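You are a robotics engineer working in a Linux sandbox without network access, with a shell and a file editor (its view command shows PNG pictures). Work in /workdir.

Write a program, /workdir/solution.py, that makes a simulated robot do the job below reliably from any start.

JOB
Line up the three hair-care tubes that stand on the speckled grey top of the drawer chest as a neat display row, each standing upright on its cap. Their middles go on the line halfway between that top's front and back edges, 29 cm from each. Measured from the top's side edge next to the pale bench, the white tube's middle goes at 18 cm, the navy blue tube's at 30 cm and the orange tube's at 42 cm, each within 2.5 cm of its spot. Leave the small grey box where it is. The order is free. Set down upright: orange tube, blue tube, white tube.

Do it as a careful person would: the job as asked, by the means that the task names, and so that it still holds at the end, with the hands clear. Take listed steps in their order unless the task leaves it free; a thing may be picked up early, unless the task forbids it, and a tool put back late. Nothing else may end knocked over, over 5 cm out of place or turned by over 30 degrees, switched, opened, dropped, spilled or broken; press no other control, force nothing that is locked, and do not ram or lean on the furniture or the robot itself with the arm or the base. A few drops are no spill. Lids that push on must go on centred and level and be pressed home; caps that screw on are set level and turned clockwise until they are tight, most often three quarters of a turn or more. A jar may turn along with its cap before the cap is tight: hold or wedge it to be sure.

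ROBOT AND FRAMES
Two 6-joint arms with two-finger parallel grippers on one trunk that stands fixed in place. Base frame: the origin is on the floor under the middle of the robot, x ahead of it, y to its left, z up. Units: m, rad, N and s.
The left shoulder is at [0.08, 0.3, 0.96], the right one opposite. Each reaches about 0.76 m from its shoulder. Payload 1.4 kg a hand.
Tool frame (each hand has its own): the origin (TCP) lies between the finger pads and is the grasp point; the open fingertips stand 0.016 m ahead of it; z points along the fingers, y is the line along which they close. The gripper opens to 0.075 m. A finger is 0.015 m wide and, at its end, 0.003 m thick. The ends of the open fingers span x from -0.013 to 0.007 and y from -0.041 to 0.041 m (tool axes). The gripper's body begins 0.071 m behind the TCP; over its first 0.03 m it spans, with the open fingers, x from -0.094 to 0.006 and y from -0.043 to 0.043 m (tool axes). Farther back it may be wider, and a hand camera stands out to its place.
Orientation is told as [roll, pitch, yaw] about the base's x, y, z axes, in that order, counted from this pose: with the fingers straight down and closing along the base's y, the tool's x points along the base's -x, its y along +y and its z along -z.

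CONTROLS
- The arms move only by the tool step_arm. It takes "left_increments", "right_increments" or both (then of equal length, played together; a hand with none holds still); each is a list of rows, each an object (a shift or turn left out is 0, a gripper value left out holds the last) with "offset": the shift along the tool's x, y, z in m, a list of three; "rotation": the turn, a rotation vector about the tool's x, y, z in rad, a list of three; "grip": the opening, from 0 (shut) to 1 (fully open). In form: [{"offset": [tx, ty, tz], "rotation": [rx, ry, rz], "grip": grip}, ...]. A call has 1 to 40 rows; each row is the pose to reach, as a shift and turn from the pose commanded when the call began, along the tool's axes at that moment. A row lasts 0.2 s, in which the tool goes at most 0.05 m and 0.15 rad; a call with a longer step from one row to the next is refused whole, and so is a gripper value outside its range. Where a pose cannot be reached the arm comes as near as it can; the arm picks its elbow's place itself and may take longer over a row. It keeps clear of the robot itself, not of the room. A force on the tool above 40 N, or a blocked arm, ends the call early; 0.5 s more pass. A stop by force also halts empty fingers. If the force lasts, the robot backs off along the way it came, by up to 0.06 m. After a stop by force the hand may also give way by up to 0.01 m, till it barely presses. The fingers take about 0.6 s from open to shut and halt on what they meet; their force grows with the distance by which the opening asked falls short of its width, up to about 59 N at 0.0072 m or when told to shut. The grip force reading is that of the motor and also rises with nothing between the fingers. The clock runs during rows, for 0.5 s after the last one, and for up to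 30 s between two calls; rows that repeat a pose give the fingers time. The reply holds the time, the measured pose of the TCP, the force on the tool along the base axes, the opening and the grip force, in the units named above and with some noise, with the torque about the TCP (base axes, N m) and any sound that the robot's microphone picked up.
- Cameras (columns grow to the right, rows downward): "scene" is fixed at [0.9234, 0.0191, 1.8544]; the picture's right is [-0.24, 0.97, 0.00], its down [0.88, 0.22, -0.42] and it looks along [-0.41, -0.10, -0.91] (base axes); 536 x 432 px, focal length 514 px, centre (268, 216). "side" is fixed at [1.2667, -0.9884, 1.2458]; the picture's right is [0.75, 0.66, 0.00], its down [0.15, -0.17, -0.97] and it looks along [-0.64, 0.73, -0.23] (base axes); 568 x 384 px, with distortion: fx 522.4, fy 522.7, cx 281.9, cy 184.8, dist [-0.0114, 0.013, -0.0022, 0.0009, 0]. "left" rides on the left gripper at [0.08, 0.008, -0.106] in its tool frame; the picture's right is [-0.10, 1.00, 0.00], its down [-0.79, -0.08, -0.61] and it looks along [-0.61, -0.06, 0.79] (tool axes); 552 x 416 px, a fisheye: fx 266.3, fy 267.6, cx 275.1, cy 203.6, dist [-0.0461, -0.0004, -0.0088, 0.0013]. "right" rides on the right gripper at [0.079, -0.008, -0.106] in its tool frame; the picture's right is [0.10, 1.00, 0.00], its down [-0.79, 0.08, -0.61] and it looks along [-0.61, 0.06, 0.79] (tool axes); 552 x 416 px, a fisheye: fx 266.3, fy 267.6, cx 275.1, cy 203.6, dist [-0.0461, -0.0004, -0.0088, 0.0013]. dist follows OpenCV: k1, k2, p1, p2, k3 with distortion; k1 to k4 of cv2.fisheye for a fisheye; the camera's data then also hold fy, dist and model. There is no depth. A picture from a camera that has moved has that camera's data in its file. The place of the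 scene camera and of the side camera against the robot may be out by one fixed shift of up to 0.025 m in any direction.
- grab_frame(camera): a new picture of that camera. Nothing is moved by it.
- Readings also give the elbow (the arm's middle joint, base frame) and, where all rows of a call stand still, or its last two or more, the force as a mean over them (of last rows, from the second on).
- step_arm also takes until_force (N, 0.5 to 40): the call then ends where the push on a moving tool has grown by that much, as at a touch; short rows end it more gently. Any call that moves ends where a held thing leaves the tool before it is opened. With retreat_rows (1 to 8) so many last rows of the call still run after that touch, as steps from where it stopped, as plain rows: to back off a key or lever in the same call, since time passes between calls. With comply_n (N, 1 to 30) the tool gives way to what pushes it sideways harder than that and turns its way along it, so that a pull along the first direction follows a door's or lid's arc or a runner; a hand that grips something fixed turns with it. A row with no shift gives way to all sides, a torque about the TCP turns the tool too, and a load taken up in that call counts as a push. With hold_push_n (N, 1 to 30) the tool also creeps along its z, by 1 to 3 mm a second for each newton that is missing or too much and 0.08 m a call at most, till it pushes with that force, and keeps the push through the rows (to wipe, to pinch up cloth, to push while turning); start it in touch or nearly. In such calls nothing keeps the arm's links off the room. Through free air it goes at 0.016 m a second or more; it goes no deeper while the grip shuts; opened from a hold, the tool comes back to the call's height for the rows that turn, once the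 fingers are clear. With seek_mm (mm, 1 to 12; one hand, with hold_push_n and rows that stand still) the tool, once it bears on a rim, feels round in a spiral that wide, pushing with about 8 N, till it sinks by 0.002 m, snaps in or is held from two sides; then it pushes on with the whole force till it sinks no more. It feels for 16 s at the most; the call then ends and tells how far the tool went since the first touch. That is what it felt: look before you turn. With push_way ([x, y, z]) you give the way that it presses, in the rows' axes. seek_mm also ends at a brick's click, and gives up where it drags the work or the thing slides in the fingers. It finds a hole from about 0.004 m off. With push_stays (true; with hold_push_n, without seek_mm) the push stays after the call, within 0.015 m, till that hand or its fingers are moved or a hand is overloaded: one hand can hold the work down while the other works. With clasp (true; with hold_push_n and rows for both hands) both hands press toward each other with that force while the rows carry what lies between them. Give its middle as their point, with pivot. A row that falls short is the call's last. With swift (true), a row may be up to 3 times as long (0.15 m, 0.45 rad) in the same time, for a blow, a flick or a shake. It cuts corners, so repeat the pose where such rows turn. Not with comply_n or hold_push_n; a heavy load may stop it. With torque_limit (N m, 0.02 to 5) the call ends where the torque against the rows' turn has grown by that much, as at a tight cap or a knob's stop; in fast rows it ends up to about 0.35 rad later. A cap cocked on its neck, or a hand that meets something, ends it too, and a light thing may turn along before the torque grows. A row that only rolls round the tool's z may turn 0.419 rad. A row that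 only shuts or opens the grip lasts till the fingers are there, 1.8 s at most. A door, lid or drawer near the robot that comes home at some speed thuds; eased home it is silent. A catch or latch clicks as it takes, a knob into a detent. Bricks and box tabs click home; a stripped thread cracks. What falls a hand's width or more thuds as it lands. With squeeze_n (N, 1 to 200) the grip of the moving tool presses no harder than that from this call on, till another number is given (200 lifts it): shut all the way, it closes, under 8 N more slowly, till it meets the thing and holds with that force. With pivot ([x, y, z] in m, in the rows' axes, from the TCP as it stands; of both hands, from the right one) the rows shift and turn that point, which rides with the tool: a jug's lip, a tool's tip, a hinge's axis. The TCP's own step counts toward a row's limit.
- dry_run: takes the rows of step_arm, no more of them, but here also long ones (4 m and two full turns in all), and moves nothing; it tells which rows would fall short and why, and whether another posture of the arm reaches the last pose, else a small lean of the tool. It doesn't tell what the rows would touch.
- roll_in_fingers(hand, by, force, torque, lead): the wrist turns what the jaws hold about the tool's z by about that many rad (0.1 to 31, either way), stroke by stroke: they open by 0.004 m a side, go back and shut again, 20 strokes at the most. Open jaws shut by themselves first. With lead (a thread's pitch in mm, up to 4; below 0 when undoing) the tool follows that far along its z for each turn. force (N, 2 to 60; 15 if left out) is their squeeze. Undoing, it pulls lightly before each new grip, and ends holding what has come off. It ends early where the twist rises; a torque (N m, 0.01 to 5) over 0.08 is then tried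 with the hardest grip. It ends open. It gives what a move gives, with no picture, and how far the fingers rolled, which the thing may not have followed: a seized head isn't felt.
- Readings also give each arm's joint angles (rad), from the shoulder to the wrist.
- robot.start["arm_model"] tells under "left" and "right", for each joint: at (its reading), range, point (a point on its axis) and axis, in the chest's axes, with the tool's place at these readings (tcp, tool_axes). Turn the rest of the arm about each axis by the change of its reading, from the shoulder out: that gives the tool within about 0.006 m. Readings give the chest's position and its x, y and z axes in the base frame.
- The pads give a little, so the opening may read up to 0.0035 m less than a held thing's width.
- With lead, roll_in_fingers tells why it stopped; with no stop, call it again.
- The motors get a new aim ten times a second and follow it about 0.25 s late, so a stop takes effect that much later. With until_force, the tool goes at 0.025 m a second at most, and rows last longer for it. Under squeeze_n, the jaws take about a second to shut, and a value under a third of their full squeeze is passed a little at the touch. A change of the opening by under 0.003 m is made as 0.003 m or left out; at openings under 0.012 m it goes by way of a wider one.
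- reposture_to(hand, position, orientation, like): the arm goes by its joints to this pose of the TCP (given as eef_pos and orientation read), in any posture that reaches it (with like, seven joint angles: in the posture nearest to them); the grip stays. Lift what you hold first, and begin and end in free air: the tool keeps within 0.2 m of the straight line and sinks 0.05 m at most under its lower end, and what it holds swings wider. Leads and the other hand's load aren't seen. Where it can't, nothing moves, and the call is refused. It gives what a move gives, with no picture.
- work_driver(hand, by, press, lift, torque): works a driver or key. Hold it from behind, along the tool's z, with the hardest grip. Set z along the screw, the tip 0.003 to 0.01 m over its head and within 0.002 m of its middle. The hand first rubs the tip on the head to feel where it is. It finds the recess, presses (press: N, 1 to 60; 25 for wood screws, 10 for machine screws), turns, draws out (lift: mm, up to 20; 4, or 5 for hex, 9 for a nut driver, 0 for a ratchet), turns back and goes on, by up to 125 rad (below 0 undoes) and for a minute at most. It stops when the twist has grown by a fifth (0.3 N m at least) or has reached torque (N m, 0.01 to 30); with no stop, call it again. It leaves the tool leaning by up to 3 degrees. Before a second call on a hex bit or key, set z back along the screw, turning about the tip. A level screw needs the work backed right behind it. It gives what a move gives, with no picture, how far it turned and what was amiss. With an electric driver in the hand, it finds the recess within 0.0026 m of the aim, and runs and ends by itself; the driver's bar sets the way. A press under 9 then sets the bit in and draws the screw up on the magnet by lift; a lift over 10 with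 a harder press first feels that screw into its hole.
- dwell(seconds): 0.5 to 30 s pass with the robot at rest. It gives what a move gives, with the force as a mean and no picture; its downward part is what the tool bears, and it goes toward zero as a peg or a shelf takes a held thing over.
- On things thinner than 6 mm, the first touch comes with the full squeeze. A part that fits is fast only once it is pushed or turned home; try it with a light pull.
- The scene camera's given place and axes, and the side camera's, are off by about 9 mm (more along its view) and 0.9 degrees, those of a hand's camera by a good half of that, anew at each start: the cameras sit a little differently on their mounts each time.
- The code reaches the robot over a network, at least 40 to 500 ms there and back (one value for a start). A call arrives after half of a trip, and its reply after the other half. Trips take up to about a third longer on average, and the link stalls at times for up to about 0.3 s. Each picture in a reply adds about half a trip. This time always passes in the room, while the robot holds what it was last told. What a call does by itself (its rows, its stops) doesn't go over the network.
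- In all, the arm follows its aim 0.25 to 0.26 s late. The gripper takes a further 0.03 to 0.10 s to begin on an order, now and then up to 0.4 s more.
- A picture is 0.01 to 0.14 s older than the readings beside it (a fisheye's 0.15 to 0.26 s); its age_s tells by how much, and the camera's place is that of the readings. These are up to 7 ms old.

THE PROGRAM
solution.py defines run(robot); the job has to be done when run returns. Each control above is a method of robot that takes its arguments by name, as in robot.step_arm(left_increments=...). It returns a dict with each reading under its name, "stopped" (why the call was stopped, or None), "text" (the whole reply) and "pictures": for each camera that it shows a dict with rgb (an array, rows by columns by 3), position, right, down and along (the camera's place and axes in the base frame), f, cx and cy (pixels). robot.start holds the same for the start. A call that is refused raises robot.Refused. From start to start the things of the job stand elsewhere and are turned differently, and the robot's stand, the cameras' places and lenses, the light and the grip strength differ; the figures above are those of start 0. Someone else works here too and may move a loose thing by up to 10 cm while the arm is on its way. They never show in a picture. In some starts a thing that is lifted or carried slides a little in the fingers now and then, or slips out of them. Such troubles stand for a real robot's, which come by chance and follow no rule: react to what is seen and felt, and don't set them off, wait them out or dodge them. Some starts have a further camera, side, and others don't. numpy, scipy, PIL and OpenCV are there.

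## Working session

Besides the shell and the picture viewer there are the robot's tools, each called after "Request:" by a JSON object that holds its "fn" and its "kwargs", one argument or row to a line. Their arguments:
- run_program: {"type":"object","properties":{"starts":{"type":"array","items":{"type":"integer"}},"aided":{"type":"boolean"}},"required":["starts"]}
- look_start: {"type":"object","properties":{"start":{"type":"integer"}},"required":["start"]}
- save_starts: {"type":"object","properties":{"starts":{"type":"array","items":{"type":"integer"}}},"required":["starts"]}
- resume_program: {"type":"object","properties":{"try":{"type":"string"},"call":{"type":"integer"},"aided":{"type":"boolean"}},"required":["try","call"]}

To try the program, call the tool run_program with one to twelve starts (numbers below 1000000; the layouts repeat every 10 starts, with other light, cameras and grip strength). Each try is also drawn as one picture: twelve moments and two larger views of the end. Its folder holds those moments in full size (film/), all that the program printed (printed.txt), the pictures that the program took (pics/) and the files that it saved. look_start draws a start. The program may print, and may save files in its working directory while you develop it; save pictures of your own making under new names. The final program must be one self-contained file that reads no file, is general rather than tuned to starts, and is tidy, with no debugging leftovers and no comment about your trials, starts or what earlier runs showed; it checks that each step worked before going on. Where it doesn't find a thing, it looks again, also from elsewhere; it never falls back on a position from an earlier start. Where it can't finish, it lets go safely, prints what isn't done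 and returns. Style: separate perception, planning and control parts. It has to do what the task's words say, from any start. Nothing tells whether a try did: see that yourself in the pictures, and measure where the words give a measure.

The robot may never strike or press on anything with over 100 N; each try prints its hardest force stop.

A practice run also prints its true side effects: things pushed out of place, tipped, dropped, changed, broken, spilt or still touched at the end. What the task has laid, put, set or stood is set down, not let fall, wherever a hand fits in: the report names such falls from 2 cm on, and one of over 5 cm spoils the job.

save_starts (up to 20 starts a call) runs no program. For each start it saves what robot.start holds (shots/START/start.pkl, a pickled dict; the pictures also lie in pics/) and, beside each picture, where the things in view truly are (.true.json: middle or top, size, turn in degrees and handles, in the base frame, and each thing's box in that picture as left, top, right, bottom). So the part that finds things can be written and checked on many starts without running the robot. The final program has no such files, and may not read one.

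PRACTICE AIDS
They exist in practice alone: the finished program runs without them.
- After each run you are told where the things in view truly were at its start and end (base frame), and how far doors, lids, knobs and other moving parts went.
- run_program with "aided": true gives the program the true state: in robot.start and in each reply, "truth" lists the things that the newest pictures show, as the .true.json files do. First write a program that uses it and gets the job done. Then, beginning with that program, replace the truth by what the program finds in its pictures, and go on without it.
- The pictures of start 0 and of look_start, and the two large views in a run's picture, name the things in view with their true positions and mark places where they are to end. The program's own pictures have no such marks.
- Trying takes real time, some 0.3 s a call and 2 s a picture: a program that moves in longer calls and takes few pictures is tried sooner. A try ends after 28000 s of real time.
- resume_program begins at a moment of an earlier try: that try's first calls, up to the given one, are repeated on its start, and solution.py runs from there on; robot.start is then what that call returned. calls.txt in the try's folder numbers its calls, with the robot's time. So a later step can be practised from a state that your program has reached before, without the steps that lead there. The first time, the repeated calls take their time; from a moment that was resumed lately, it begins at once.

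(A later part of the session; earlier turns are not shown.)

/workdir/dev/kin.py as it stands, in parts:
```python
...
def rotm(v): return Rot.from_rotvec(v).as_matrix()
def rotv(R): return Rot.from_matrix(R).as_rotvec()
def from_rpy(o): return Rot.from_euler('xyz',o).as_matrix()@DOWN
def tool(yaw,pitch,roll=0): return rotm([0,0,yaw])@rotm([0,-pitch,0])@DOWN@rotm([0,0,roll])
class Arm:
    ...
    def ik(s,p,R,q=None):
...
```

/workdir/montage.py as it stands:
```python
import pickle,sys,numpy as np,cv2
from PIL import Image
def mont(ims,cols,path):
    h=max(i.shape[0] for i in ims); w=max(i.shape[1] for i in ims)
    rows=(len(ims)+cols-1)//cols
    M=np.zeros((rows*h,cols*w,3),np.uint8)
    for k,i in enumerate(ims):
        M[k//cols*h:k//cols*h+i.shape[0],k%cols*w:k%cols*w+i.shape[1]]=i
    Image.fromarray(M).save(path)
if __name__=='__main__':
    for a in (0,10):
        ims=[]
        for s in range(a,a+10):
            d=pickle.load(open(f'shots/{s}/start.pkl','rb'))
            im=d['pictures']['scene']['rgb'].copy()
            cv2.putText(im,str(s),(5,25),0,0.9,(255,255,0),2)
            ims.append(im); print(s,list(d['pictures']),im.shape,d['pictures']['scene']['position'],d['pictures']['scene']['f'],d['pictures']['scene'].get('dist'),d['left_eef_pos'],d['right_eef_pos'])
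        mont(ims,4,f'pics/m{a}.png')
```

View /workdir/pics/a.png

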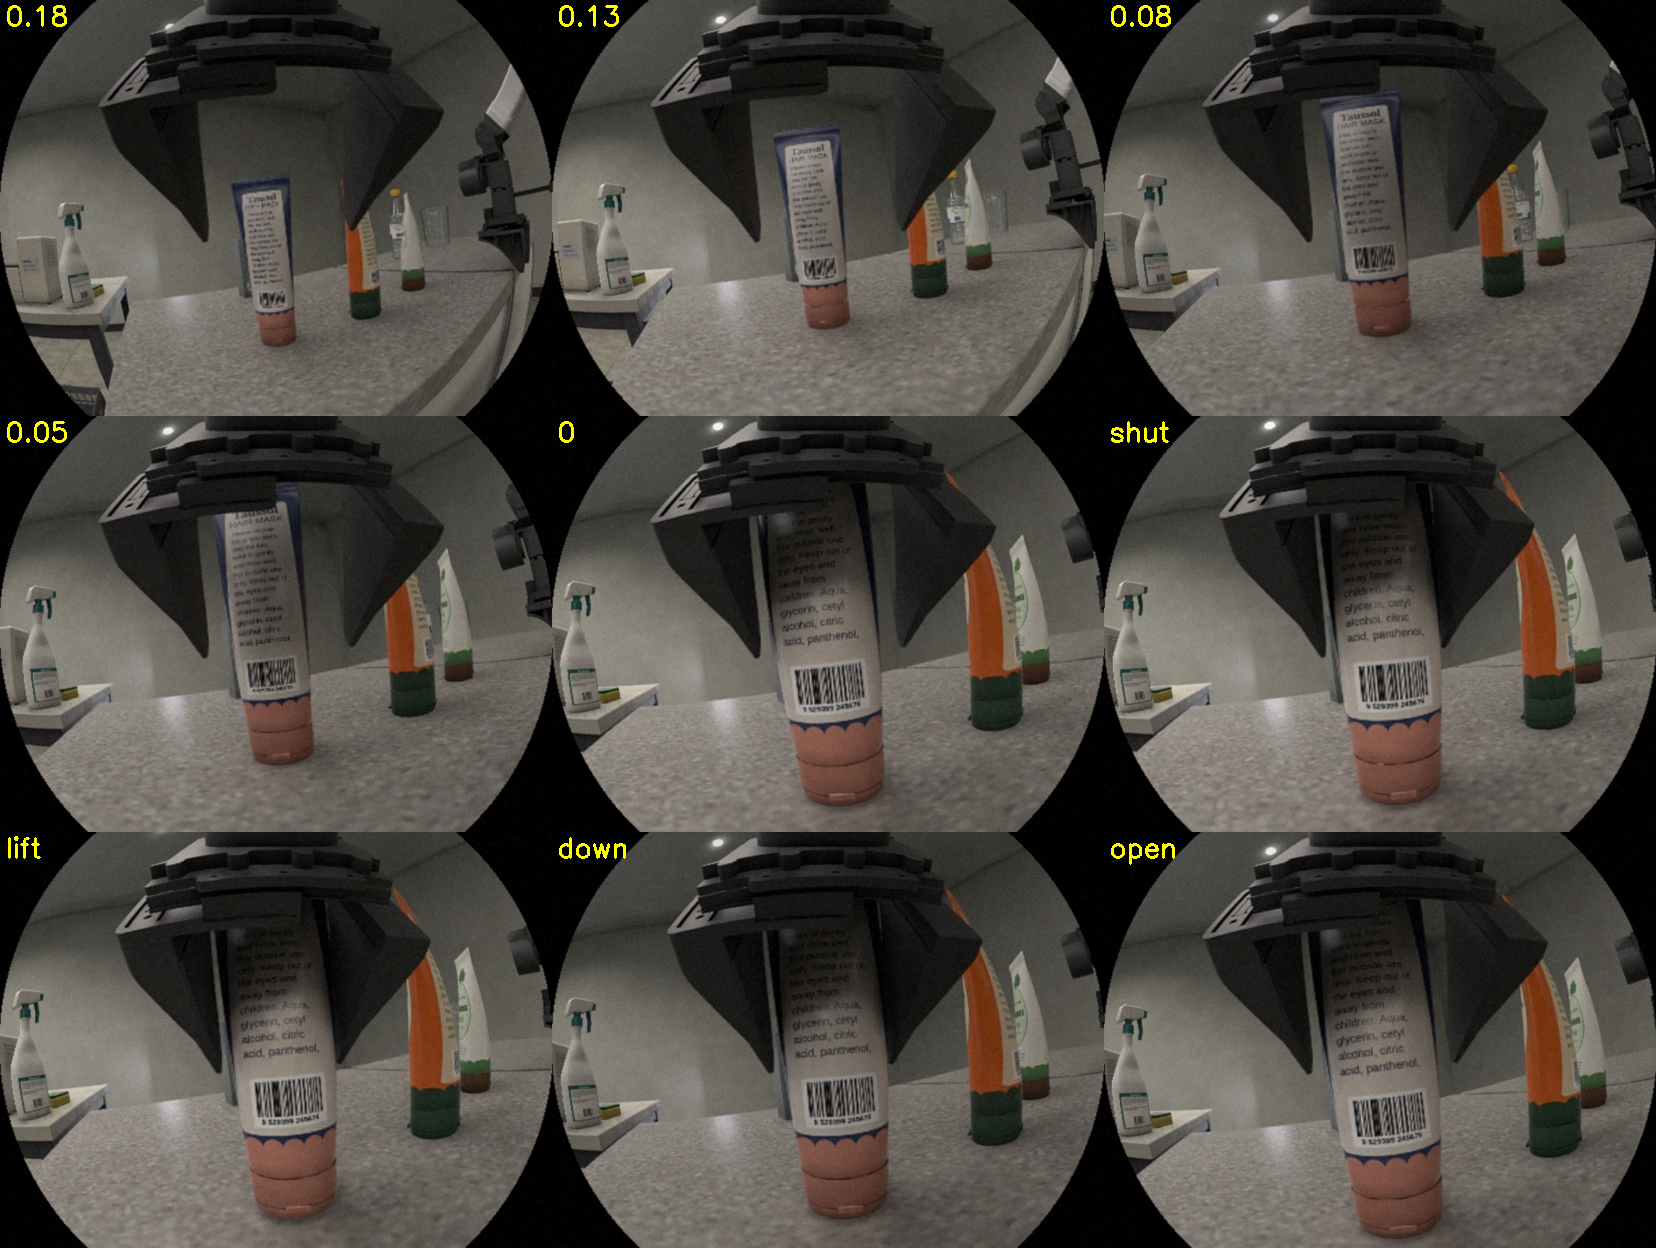

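View /workdir/pics/b.png

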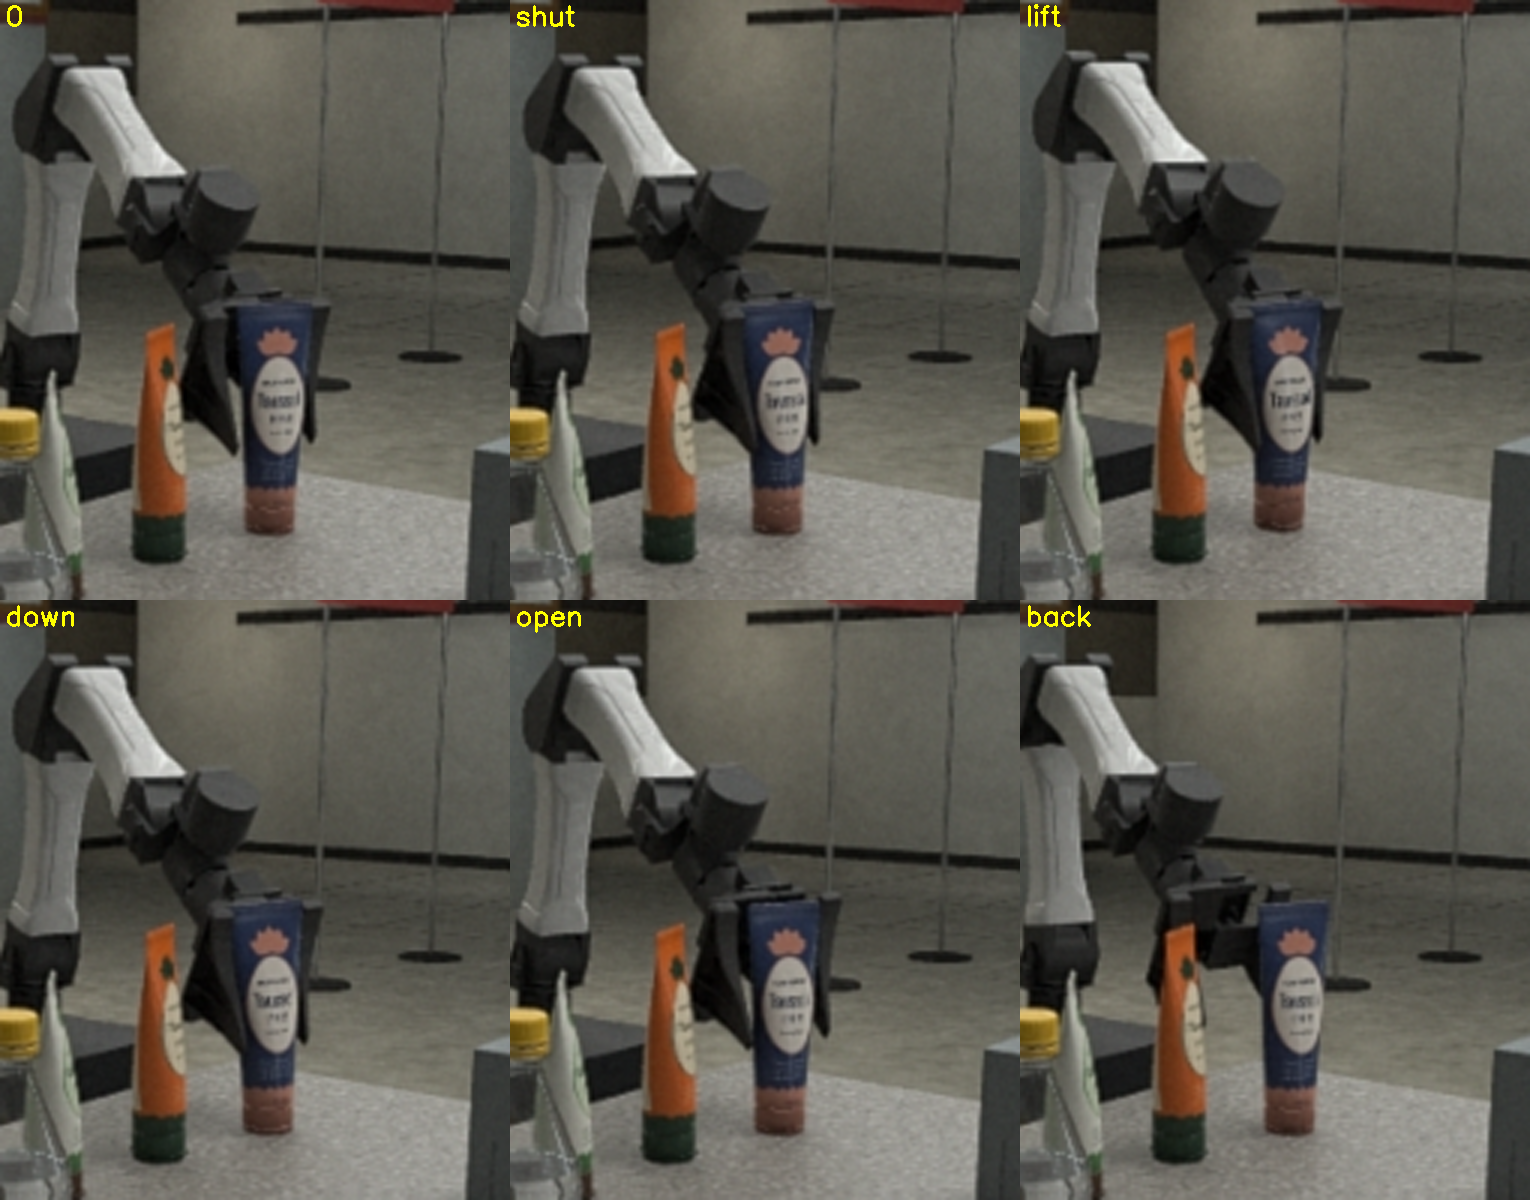

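```bash
cd /workdir; cat > dev/cam.py <<'E'
import numpy as np,cv2
from kin import *
def project(pic,P,R=None,t=None):
    R=np.array([pic['right'],pic['down'],pic['along']]) if R is None else R
    t=pic['position'] if t is None else t
    c=(np.asarray(P)-t)@R.T
    if pic.get('model')=='fisheye':
        r=np.hypot(c[...,0],c[...,1]); th=np.arctan2(r,c[...,2]); k=pic['dist']
        s=th*(1+k[0]*th**2+k[1]*th**4+k[2]*th**6+k[3]*th**8)/np.maximum(r,1e-9)
        x,y=c[...,0]*s,c[...,1]*s
    else:
        x,y=c[...,0]/c[...,2],c[...,1]/c[...,2]
        if 'dist' in pic:
            k1,k2,p1,p2,k3=pic['dist']; r2=x*x+y*y; g=1+k1*r2+k2*r2**2+k3*r2**3
            x,y=x*g+2*p1*x*y+p2*(r2+2*x*x),y*g+p1*(r2+2*y*y)+2*p2*x*y
    return np.stack([pic['f']*x+pic['cx'],pic.get('fy',pic['f'])*y+pic['cy']],-1)
E
cat > /tmp/t.py <<'E'
import sys; sys.path.insert(0,'/workdir/dev'); sys.path.insert(0,'/workdir')
from cam import *
import pickle
from montage import mont
L=pickle.load(open('runs/003_start0/log.pkl','rb'))
ims=[]
for tag,c,r in L:
    if c=='left' and tag in (.18,.08,.05,'back'):
        pic=r['pictures'][c]; S=2
        im=cv2.resize(pic['rgb'],None,fx=S,fy=S,interpolation=cv2.INTER_CUBIC)
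        im=np.clip(im*1.4,0,255).astype(np.uint8)
        for t in r['truth']:
            if 'tube' in t['name']:
                H=t['foot_top_z'][1]-.87; a=np.linspace(0,2*np.pi,40); Rz=rotm([0,0,np.radians(t['yaw'])])
                for f in (0,.13,.5,1):
                    g=max(0,(f-.13)/.87)
                    P=np.c_[(.0225+(t['size'][0]/2-.0225)*g)*np.cos(a),.0225*(1-g)*np.sin(a),a*0+f*H]@Rz.T+[*t['centre'][:2],.87]
                    cv2.polylines(im,[np.int32((project(pic,P)+.5)*S)],True,(0,255,255),1)
        E=np.array([[.33,.32],[.91,.32],[.91,-.28],[.33,-.28],[.33,.32]])
        P=np.concatenate([np.linspace(E[i],E[i+1],50) for i in range(4)])
        for u in project(pic,np.c_[P,P[:,0]*0+.87]): cv2.circle(im,tuple(np.int32((u+.5)*S).tolist()),1,(255,0,0),-1)
        ims.append(im[::-1,::-1])
mont(ims,2,'pics/a.png')
E
python3 /tmp/t.py
```

```text
(no output)
```

View /workdir/pics/a.png

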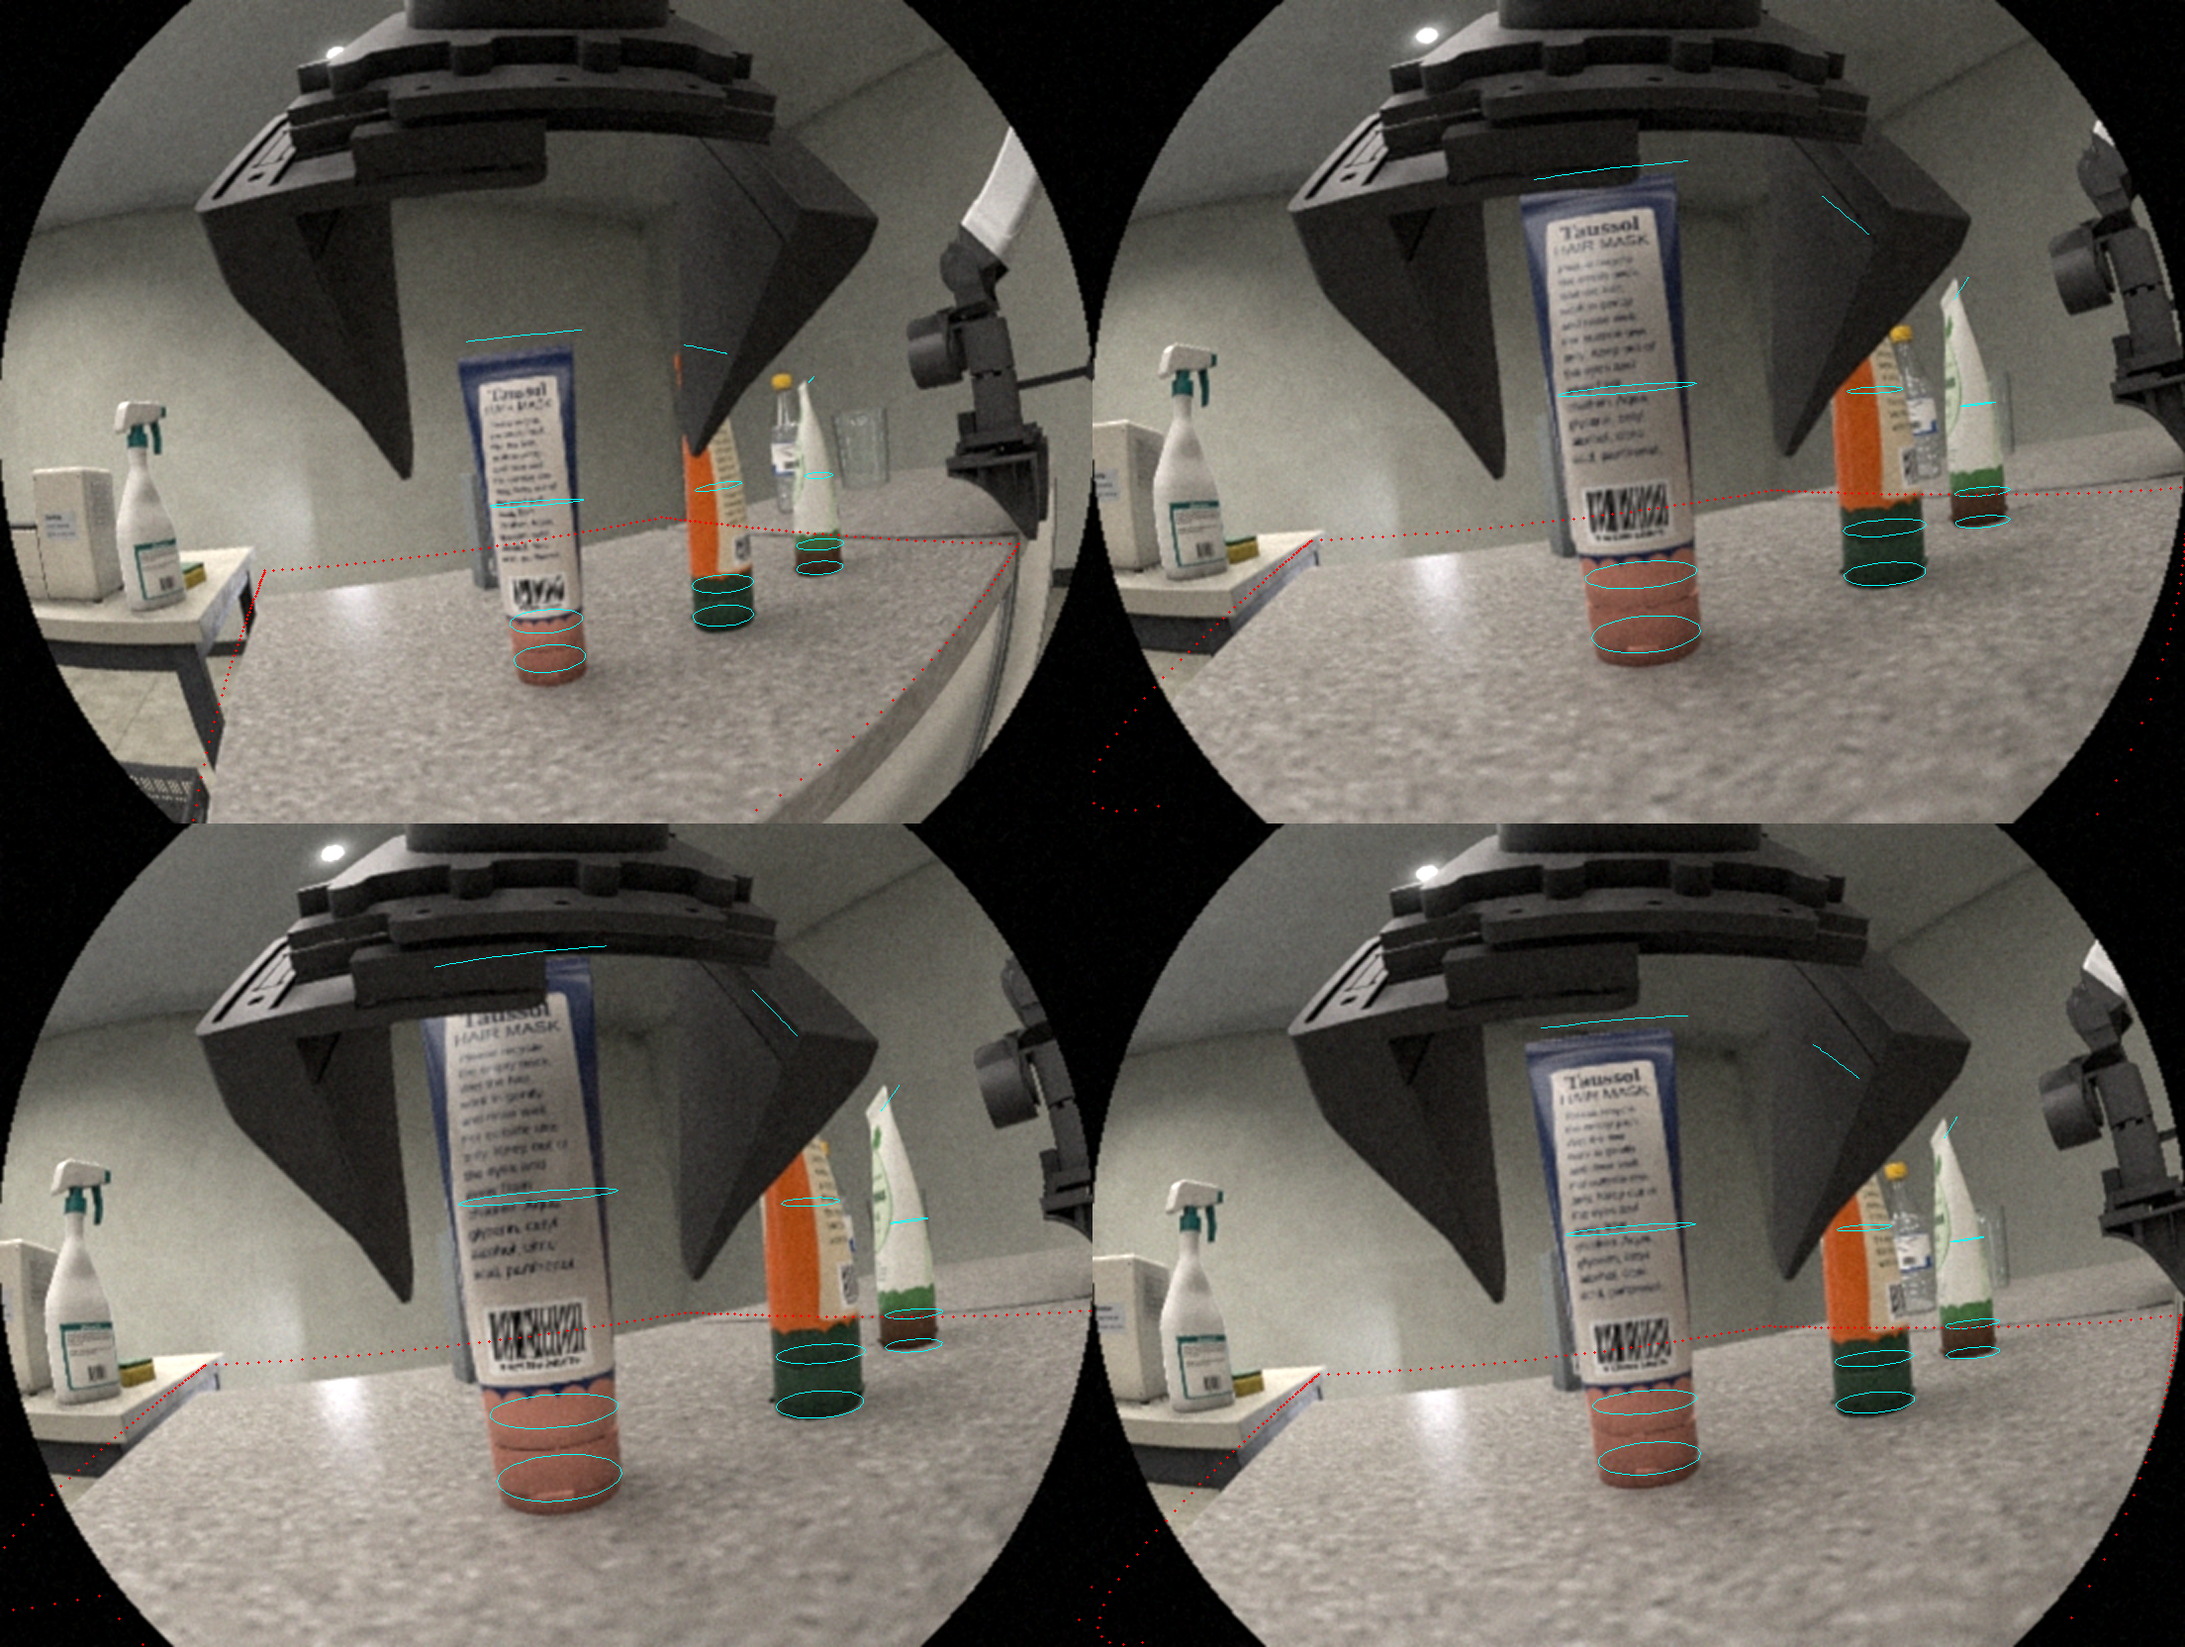

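```bash
cd /workdir; cat > solution.py <<'E'
import sys,os,time,pickle
sys.path.insert(0,'/workdir/dev')
import numpy as np
from kin import *
np.set_printoptions(suppress=True,linewidth=200)
def run(robot):
    st=robot.start
    last=[st]; log=[]
    h='left'
    arm=Arm(st['arm_model'][h],np.array(st['chest position']))
    def pose():
        return np.array(last[0][h+'_eef_pos']),from_rpy(last[0][h+'_orientation'])
    cmd=list(pose())
    def show(tag):
        r=last[0]; p1,R1=pose(); q=np.array(r[h+'_joint angles'])[arm.k]; qc,_=arm.ik(cmd[0],cmd[1],q)
        t=[t for t in r['truth'] if name[0] in t['name']]
        print(tag,'p',np.round(p1,3),'err',np.round((p1-cmd[0])*1000).astype(int),np.round(np.degrees(rotv(R1@cmd[1].T)),1),'dq',np.round(np.degrees(q-qc),1),r['stopped'],'F',r.get(h+'_mean force',r[h+'_wrist_force']),'w',r[h+'_width'],r[h+'_grasp_force'],[(a['centre'],a['tilt'],a['yaw'],a['foot_top_z'][0]) for a in t])
    def go(p,R,grip=None,step=.03,tag='go',**kw):
        p0,R0=cmd
        dp=R0.T@(np.array(p)-p0); dr=rotv(R0.T@R)
        n=int(max(1,np.ceil(np.linalg.norm(dp)/step),np.ceil(np.linalg.norm(dr)/.1)))
        rows=[dict(offset=list(dp*(i+1)/n),rotation=list(dr*(i+1)/n)) for i in range(n)]
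        if grip is not None:
            for r in rows: r['grip']=grip
        r=robot.step_arm(**{h+'_increments':rows},**kw); last[0]=r
        cmd[:]=[np.array(p),R]; show(tag)
    def wait(s=1):
        last[0]=robot.dwell(seconds=s); show('wait')
    def snap(tag,cams=('left','side')):
        for c in cams:
            r=robot.grab_frame(camera=c); log.append((tag,c,r,last[0]))
    name=['navy']
    p,R=pose()
    go(p+[0,0,.12],R)
    T=np.array([t['centre'][:2] for t in st['truth'] if 'navy' in t['name']][0]); b=np.array([.06,.3]); yaw=np.arctan2(*(T-b)[::-1]); u=np.array([np.cos(yaw),np.sin(yaw),0])
    R=tool(yaw,np.radians(70))
    G=np.r_[T,.98]
    go(G-u*.15+[0,0,.08],R); wait(); snap('open',('left','scene','side'))
    go(cmd[0],R,grip=0); snap('closed',('left','scene','side')); go(cmd[0],R,grip=1)
    go(G-u*.1,R); wait(); wait(2); snap('pre')
    go(G-u*.045,R,step=.015); wait(); snap('near')
    go(G,R,step=.015); wait(); snap('in')
    go(G,R,grip=0,squeeze_n=20); snap('shut')
    for k in range(1,7): go(G+[0,0,.007*k],R,tag='up%d'%k)
    wait(); wait(3); snap('lift')
    v=np.array([.1,0,0])
    go(G+v+[0,0,.042],R,step=.015); wait(); snap('far')
    for k in range(5,-3,-1): go(G+v+[0,0,.007*k],R,tag='down%d'%k)
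    snap('down')
    go(G+v,R); wait()
    go(G+v,R,grip=1); snap('open')
    go(G+v-u*.08,R,step=.015); snap('back')
    r=robot.dry_run(left_increments=[dict(offset=[0,0,.4])]); print(r['text'],r.keys())
    pickle.dump(log,open('log.pkl','wb'))
E
```

```text
(no output)
```

Request:
{"fn": "run_program", "kwargs": {
  "starts": [1],
  "aided": true
}}

```text
start 1: the program ran to its end; ended at 61 s after 60 calls; force stops 0; side effects: none; picture: runs/004_start1/film.png
truly, at the start (base frame, m): orange conditioner tube middle [0.5, -0.094, 0.969], turned 110.0 degrees; supply chest worktop top [0.62, -0.03, 0.87], turned 90.0 degrees; navy hair mask tube middle [0.52, 0.036, 0.974], turned 60.0 degrees; white scalp cream tube middle [0.51, -0.234, 0.959], turned 130.0 degrees; scalp cream flip lid middle [0.51, -0.234, 0.873], turned to -0.0 degrees (shut 0.0, open 150.0); conditioner flip lid middle [0.5, -0.094, 0.873], turned to -0.0 degrees (shut 0.0, open 150.0); hair mask flip lid middle [0.52, 0.036, 0.873], turned to -0.0 degrees (shut 0.0, open 150.0)
truly, at the end (base frame, m): orange conditioner tube middle [0.5, -0.094, 0.969], turned 110.0 degrees; supply chest worktop top [0.62, -0.03, 0.87], turned 90.0 degrees; navy hair mask tube middle [0.62, 0.033, 0.974], turned 59.0 degrees; white scalp cream tube middle [0.51, -0.234, 0.959], turned 130.0 degrees; hair mask flip lid middle [0.621, 0.033, 0.873], turned to -0.0 degrees (shut 0.0, open 150.0); conditioner flip lid middle [0.5, -0.094, 0.873], turned to -0.0 degrees (shut 0.0, open 150.0); scalp cream flip lid middle [0.51, -0.234, 0.873], turned to -0.0 degrees (shut 0.0, open 150.0); grey hair balm box middle [0.79, -0.044, 0.934], turned 90.0 degrees
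truly, parts that move: scalp cream flip lid turns from 0 (shut) to 150 (open) degrees: -0 at the start, -0 to -0 on the way, -0 at the end; conditioner flip lid turns from 0 (shut) to 150 (open) degrees: -0 at the start, -0 to -0 on the way, -0 at the end; hair mask flip lid turns from 0 (shut) to 150 (open) degrees: -0 at the start, -0 to -0 on the way, -0 at the end
], 3, 60.0, 0.894)]
wait p [0.611 0.038 1.001] err [ -9   2 -21] [1.4 3.6 0.3] dq [0.4 0.2 1.4 2.2 0.7 0.5] None F [-5.93, 2.14, -3.4] w 0.0602 16.1 [([0.611, 0.034, 0.992], 3, 60.0, 0.894)]
down5 p [0.611 0.038 1.   ] err [ -9   2 -15] [1.3 3.3 0.2] dq [ 0.3 -0.1  0.5  3.   0.4  0.3] None F [-3.6, 0.6, -3.1] w 0.0602 15.9 [([0.611, 0.034, 0.991], 3, 60.0, 0.894)]
down4 p [0.61  0.038 0.991] err [-10   2 -17] [ 1.4  3.5 -0.1] dq [0.2 0.  0.7 3.1 0.1 0.3] None F [2.6, 0.0, 0.0] w 0.0602 16.5 [([0.611, 0.035, 0.982], 3, 59.0, 0.884)]
down3 p [0.611 0.038 0.986] err [ -9   2 -15] [1.3 3.4 0.2] dq [0.1 0.1 0.6 3.  0.1 0.3] None F [-0.1, -0.6, -0.5] w 0.0602 16.2 [([0.611, 0.035, 0.976], 3, 59.0, 0.878)]
down2 p [0.613 0.038 0.983] err [ -7   2 -11] [1.  2.6 0. ] dq [ 0.1 -0.1  0.3  2.7  0.1  0.3] None F [1.9, -1.3, 0.7] w 0.0602 15.7 [([0.613, 0.034, 0.974], 2, 59.0, 0.877)]
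down1 p [0.615 0.037 0.983] err [-5  1 -4] [0.5 1.5 0.1] dq [ 0.1 -0.5  0.4  1.6  0.1  0.3] None F [-0.9, -0.9, 1.7] w 0.0602 16.7 [([0.615, 0.033, 0.974], 1, 60.0, 0.877)]
down0 p [0.616 0.037 0.982] err [-3  1  2] [ 0.1  0.8 -0. ] dq [ 0.1 -0.7 -0.   1.4  0.1  0.3] None F [-2.6, 0.6, 1.3] w 0.0602 15.9 [([0.617, 0.033, 0.974], 1, 60.0, 0.877)]
down-1 p [0.619 0.036 0.982] err [-1  0  9] [-0.3 -0.1 -0. ] dq [ 0.  -0.9 -0.5  1.2  0.   0.3] None F [-1.7, -0.9, 2.3] w 0.0602 16.4 [([0.619, 0.032, 0.974], 1, 59.0, 0.877)]
down-2 p [0.62  0.034 0.982] err [ 1 -2 16] [-0.8 -1.2 -0. ] dq [ 0.1 -1.1 -0.7  0.4 -0.1  0.3] None F [-1.0, 0.0, 3.0] w 0.0602 16.1 [([0.62, 0.031, 0.974], 1, 59.0, 0.877)]
go p [0.62  0.035 0.982] err [ 0 -1  2] [-0.6 -0.5 -0.1] dq [ 0.  -0.2  0.4 -1.  -0.1  0.3] None F [-3.7, 1.0, -2.3] w 0.0602 16.1 [([0.62, 0.031, 0.974], 1, 59.0, 0.877)]
wait p [0.62  0.035 0.982] err [ 0 -1  2] [-0.6 -0.5 -0.1] dq [ 0.  -0.2  0.4 -1.  -0.1  0.3] None F [-0.61, -0.08, -0.53] w 0.0602 16.2 [([0.62, 0.031, 0.974], 1, 59.0, 0.877)]
go p [0.62  0.035 0.982] err [ 0 -1  2] [-0.5 -0.5 -0.1] dq [ 0.  -0.2  0.4 -1.  -0.1  0.3] None F [-0.82, -0.3, -0.29] w 0.075 0.1 [([0.62, 0.033, 0.974], 0, 59.0, 0.877)]
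go p [0.551 0.073 0.975] err [ 0 -3 -5] [0.2 0.9 0.1] dq [ 0.3  0.8 -0.8  0.8  0.3  0.4] None F [5.0, -2.4, -0.3] w 0.075 0.0 [([0.62, 0.033, 0.974], 0, 59.0, 0.877)]
left hand would fall short: row 1 (row 1: the arm is stretched; short by 0.186 m and 0.0 rad; no clear posture reaches the last pose from here) dict_keys(['stopped', 'text', 'left hand would fall short', 'truth', 'pictures'])
```

```bash
cd /workdir; head -24 runs/004_start1/printed.txt; python3 -c "
import pickle,cv2,numpy as np
from montage import mont
L=pickle.load(open('runs/004_start1/log.pkl','rb'))
ims=[]
for i,(tag,c,r,_) in enumerate(L):
    if i in (0,1,2,3,4,5) or (c=='side' and tag in('in','lift','down')) or (c=='left' and tag in('pre','near','lift')):
        im=r['pictures'][c]['rgb']
        im=np.clip(im*1.5,0,255).astype(np.uint8)
        im=(im[::-1,::-1] if c=='left' else im).copy(); cv2.putText(im,str(tag),(5,25),0,0.9,(255,255,0),2); ims.append(im)
mont(ims,3,'pics/a.png')
"
```

```text
go p [0.305 0.3   1.001] err [-1  0 -4] [-0.   0.5 -0. ] dq [ 0.1  0.3  0.6 -0.4  0.   0.1] None F [-0.6, 0.0, -2.4] w 0.075 0.1 [([0.52, 0.036, 0.974], 0, 60.0, 0.877)]
go p [0.389 0.111 1.061] err [-1  0  1] [-0.2  0.2  0.2] dq [ 0.2 -0.2 -0.   0.3  0.1  0.4] None F [0.2, 2.6, 0.7] w 0.075 0.1 [([0.52, 0.036, 0.974], 0, 60.0, 0.877)]
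wait p [0.388 0.11  1.06 ] err [-1  0  0] [-0.2  0.2  0.1] dq [ 0.2 -0.2 -0.   0.3  0.1  0.4] None F [1.14, 0.95, 1.49] w 0.075 0.0 [([0.52, 0.036, 0.974], 0, 60.0, 0.877)]
go p [0.389 0.111 1.06 ] err [-1  0  0] [-0.2  0.2  0.1] dq [ 0.1 -0.2 -0.   0.3  0.   0.3] None F [0.23, -0.01, 0.51] w 0.0 41.5 [([0.52, 0.036, 0.974], 0, 60.0, 0.877)]
go p [0.389 0.111 1.06 ] err [-1  0  0] [-0.2  0.2  0.1] dq [ 0.1 -0.2 -0.   0.3  0.   0.3] None F [0.37, 0.1, 0.53] w 0.075 0.1 [([0.52, 0.036, 0.974], 0, 60.0, 0.877)]
go p [0.434 0.084 0.984] err [ 1 -1  4] [-0.3 -0.   0.2] dq [ 0.2 -0.2 -0.5  0.5  0.2  0.4] None F [-0.7, -0.2, 2.2] w 0.075 0.1 [([0.52, 0.036, 0.974], 0, 60.0, 0.877)]
wait p [0.434 0.084 0.984] err [ 0 -1  4] [-0.3 -0.   0.2] dq [ 0.2 -0.2 -0.5  0.6  0.2  0.4] None F [-0.83, -0.55, 2.09] w 0.075 0.0 [([0.52, 0.036, 0.974], 0, 60.0, 0.877)]
wait p [0.434 0.084 0.984] err [ 0 -1  4] [-0.3 -0.   0.2] dq [ 0.2 -0.2 -0.5  0.6  0.2  0.4] None F [-0.51, -0.54, 2.04] w 0.075 0.0 [([0.52, 0.036, 0.974], 0, 60.0, 0.877)]
go p [0.478 0.059 0.98 ] err [-3  1  0] [-0.2  0.3  0.2] dq [ 0.2 -0.5  0.6  0.2  0.2  0.4] None F [-4.5, 0.4, -0.5] w 0.075 0.1 [([0.52, 0.036, 0.974], 0, 60.0, 0.877)]
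wait p [0.478 0.059 0.98 ] err [-3  1  0] [-0.2  0.2  0.2] dq [ 0.2 -0.5  0.6  0.1  0.2  0.4] None F [-3.82, 1.41, -0.5] w 0.075 0.1 [([0.52, 0.036, 0.974], 0, 60.0, 0.877)]
go p [0.518 0.035 0.982] err [-2 -1  3] [-0.5 -0.2  0.2] dq [ 0.2 -0.5  0.4 -0.3  0.2  0.4] None F [-5.5, 2.8, -1.0] w 0.075 0.0 [([0.52, 0.036, 0.974], 0, 60.0, 0.877)]
wait p [0.518 0.035 0.983] err [-2 -1  3] [-0.6 -0.3  0.2] dq [ 0.2 -0.5  0.4 -0.3  0.2  0.4] None F [-4.12, 1.79, -0.27] w 0.075 0.0 [([0.52, 0.036, 0.974], 0, 60.0, 0.877)]
go p [0.518 0.036 0.982] err [-2  0  2] [-0.1 -0.2  0.3] dq [ 0.2 -0.4  0.3 -0.   0.5  0.2] None F [-2.87, 1.25, -0.08] w 0.0602 16.4 [([0.519, 0.034, 0.974], 1, 60.0, 0.877)]
up1 p [0.519 0.037 0.982] err [-1  1 -5] [0.  0.2 0.2] dq [ 0.1  0.2  0.8 -0.8  0.2  0.2] None F [-5.4, 0.9, -3.3] w 0.0602 16.1 [([0.519, 0.034, 0.974], 1, 60.0, 0.877)]
up2 p [0.518 0.036 0.983] err [ -2   1 -11] [0.7 1.3 0.1] dq [0.2 0.8 0.4 0.2 0.4 0.2] None F [1.3, -0.8, -2.1] w 0.0602 16.1 [([0.519, 0.034, 0.974], 2, 60.0, 0.877)]
up3 p [0.517 0.038 0.984] err [ -3   2 -17] [1.1 1.9 0.1] dq [0.1 1.2 0.8 0.2 0.1 0.1] None F [-0.3, -1.6, -5.7] w 0.0602 16.5 [([0.517, 0.035, 0.974], 2, 60.0, 0.877)]
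up4 p [0.516 0.039 0.984] err [ -4   3 -24] [1.7 3.1 0.1] dq [-0.1  1.6  0.7  1.3  0.1  0.1] None F [1.9, -1.9, -4.9] w 0.0602 16.1 [([0.516, 0.035, 0.975], 3, 60.0, 0.877)]
up5 p [0.514 0.04  0.984] err [ -6   4 -31] [2.2 4.  0.1] dq [0.1 1.7 1.3 1.5 0.1 0.1] None F [-1.3, -0.1, -5.2] w 0.0602 16.7 [([0.514, 0.037, 0.975], 4, 60.0, 0.877)]
up6 p [0.512 0.039 0.988] err [ -8   3 -34] [2.6 4.6 0.1] dq [0.2 1.8 1.4 2.2 0.2 0.1] None F [0.6, 0.1, -3.2] w 0.0602 16.4 [([0.512, 0.038, 0.978], 5, 60.0, 0.88)]
wait p [0.512 0.039 0.989] err [ -8   3 -33] [2.7 4.8 0. ] dq [0.2 1.7 1.1 2.7 0.1 0.1] None F [-0.04, -0.25, -4.54] w 0.0602 16.5 [([0.512, 0.038, 0.979], 5, 60.0, 0.881)]
wait p [0.512 0.041 0.99 ] err [ -8   5 -32] [2.7 4.8 0.2] dq [-0.1  1.6  1.   3.   0.1  0.1] None F [0.83, -0.45, -4.04] w 0.0602 16.4 [([0.512, 0.038, 0.98], 5, 59.0, 0.882)]
go p [0.611 0.037 1.001] err [ -9   1 -21] [1.4 3.6 0.3] dq [0.4 0.2 1.4 2.2 0.6 0.5] None F [-7.5, 3.6, -4.6] w 0.0602 16.5 [([0.611, 0.034, 0.992], 3, 60.0, 0.894)]
wait p [0.611 0.038 1.001] err [ -9   2 -21] [1.4 3.6 0.3] dq [0.4 0.2 1.4 2.2 0.7 0.5] None F [-5.93, 2.14, -3.4] w 0.0602 16.1 [([0.611, 0.034, 0.992], 3, 60.0, 0.894)]
down5 p [0.611 0.038 1.   ] err [ -9   2 -15] [1.3 3.3 0.2] dq [ 0.3 -0.1  0.5  3.   0.4  0.3] None F [-3.6, 0.6, -3.1] w 0.0602 15.9 [([0.611, 0.034, 0.991], 3, 60.0, 0.894)]
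```

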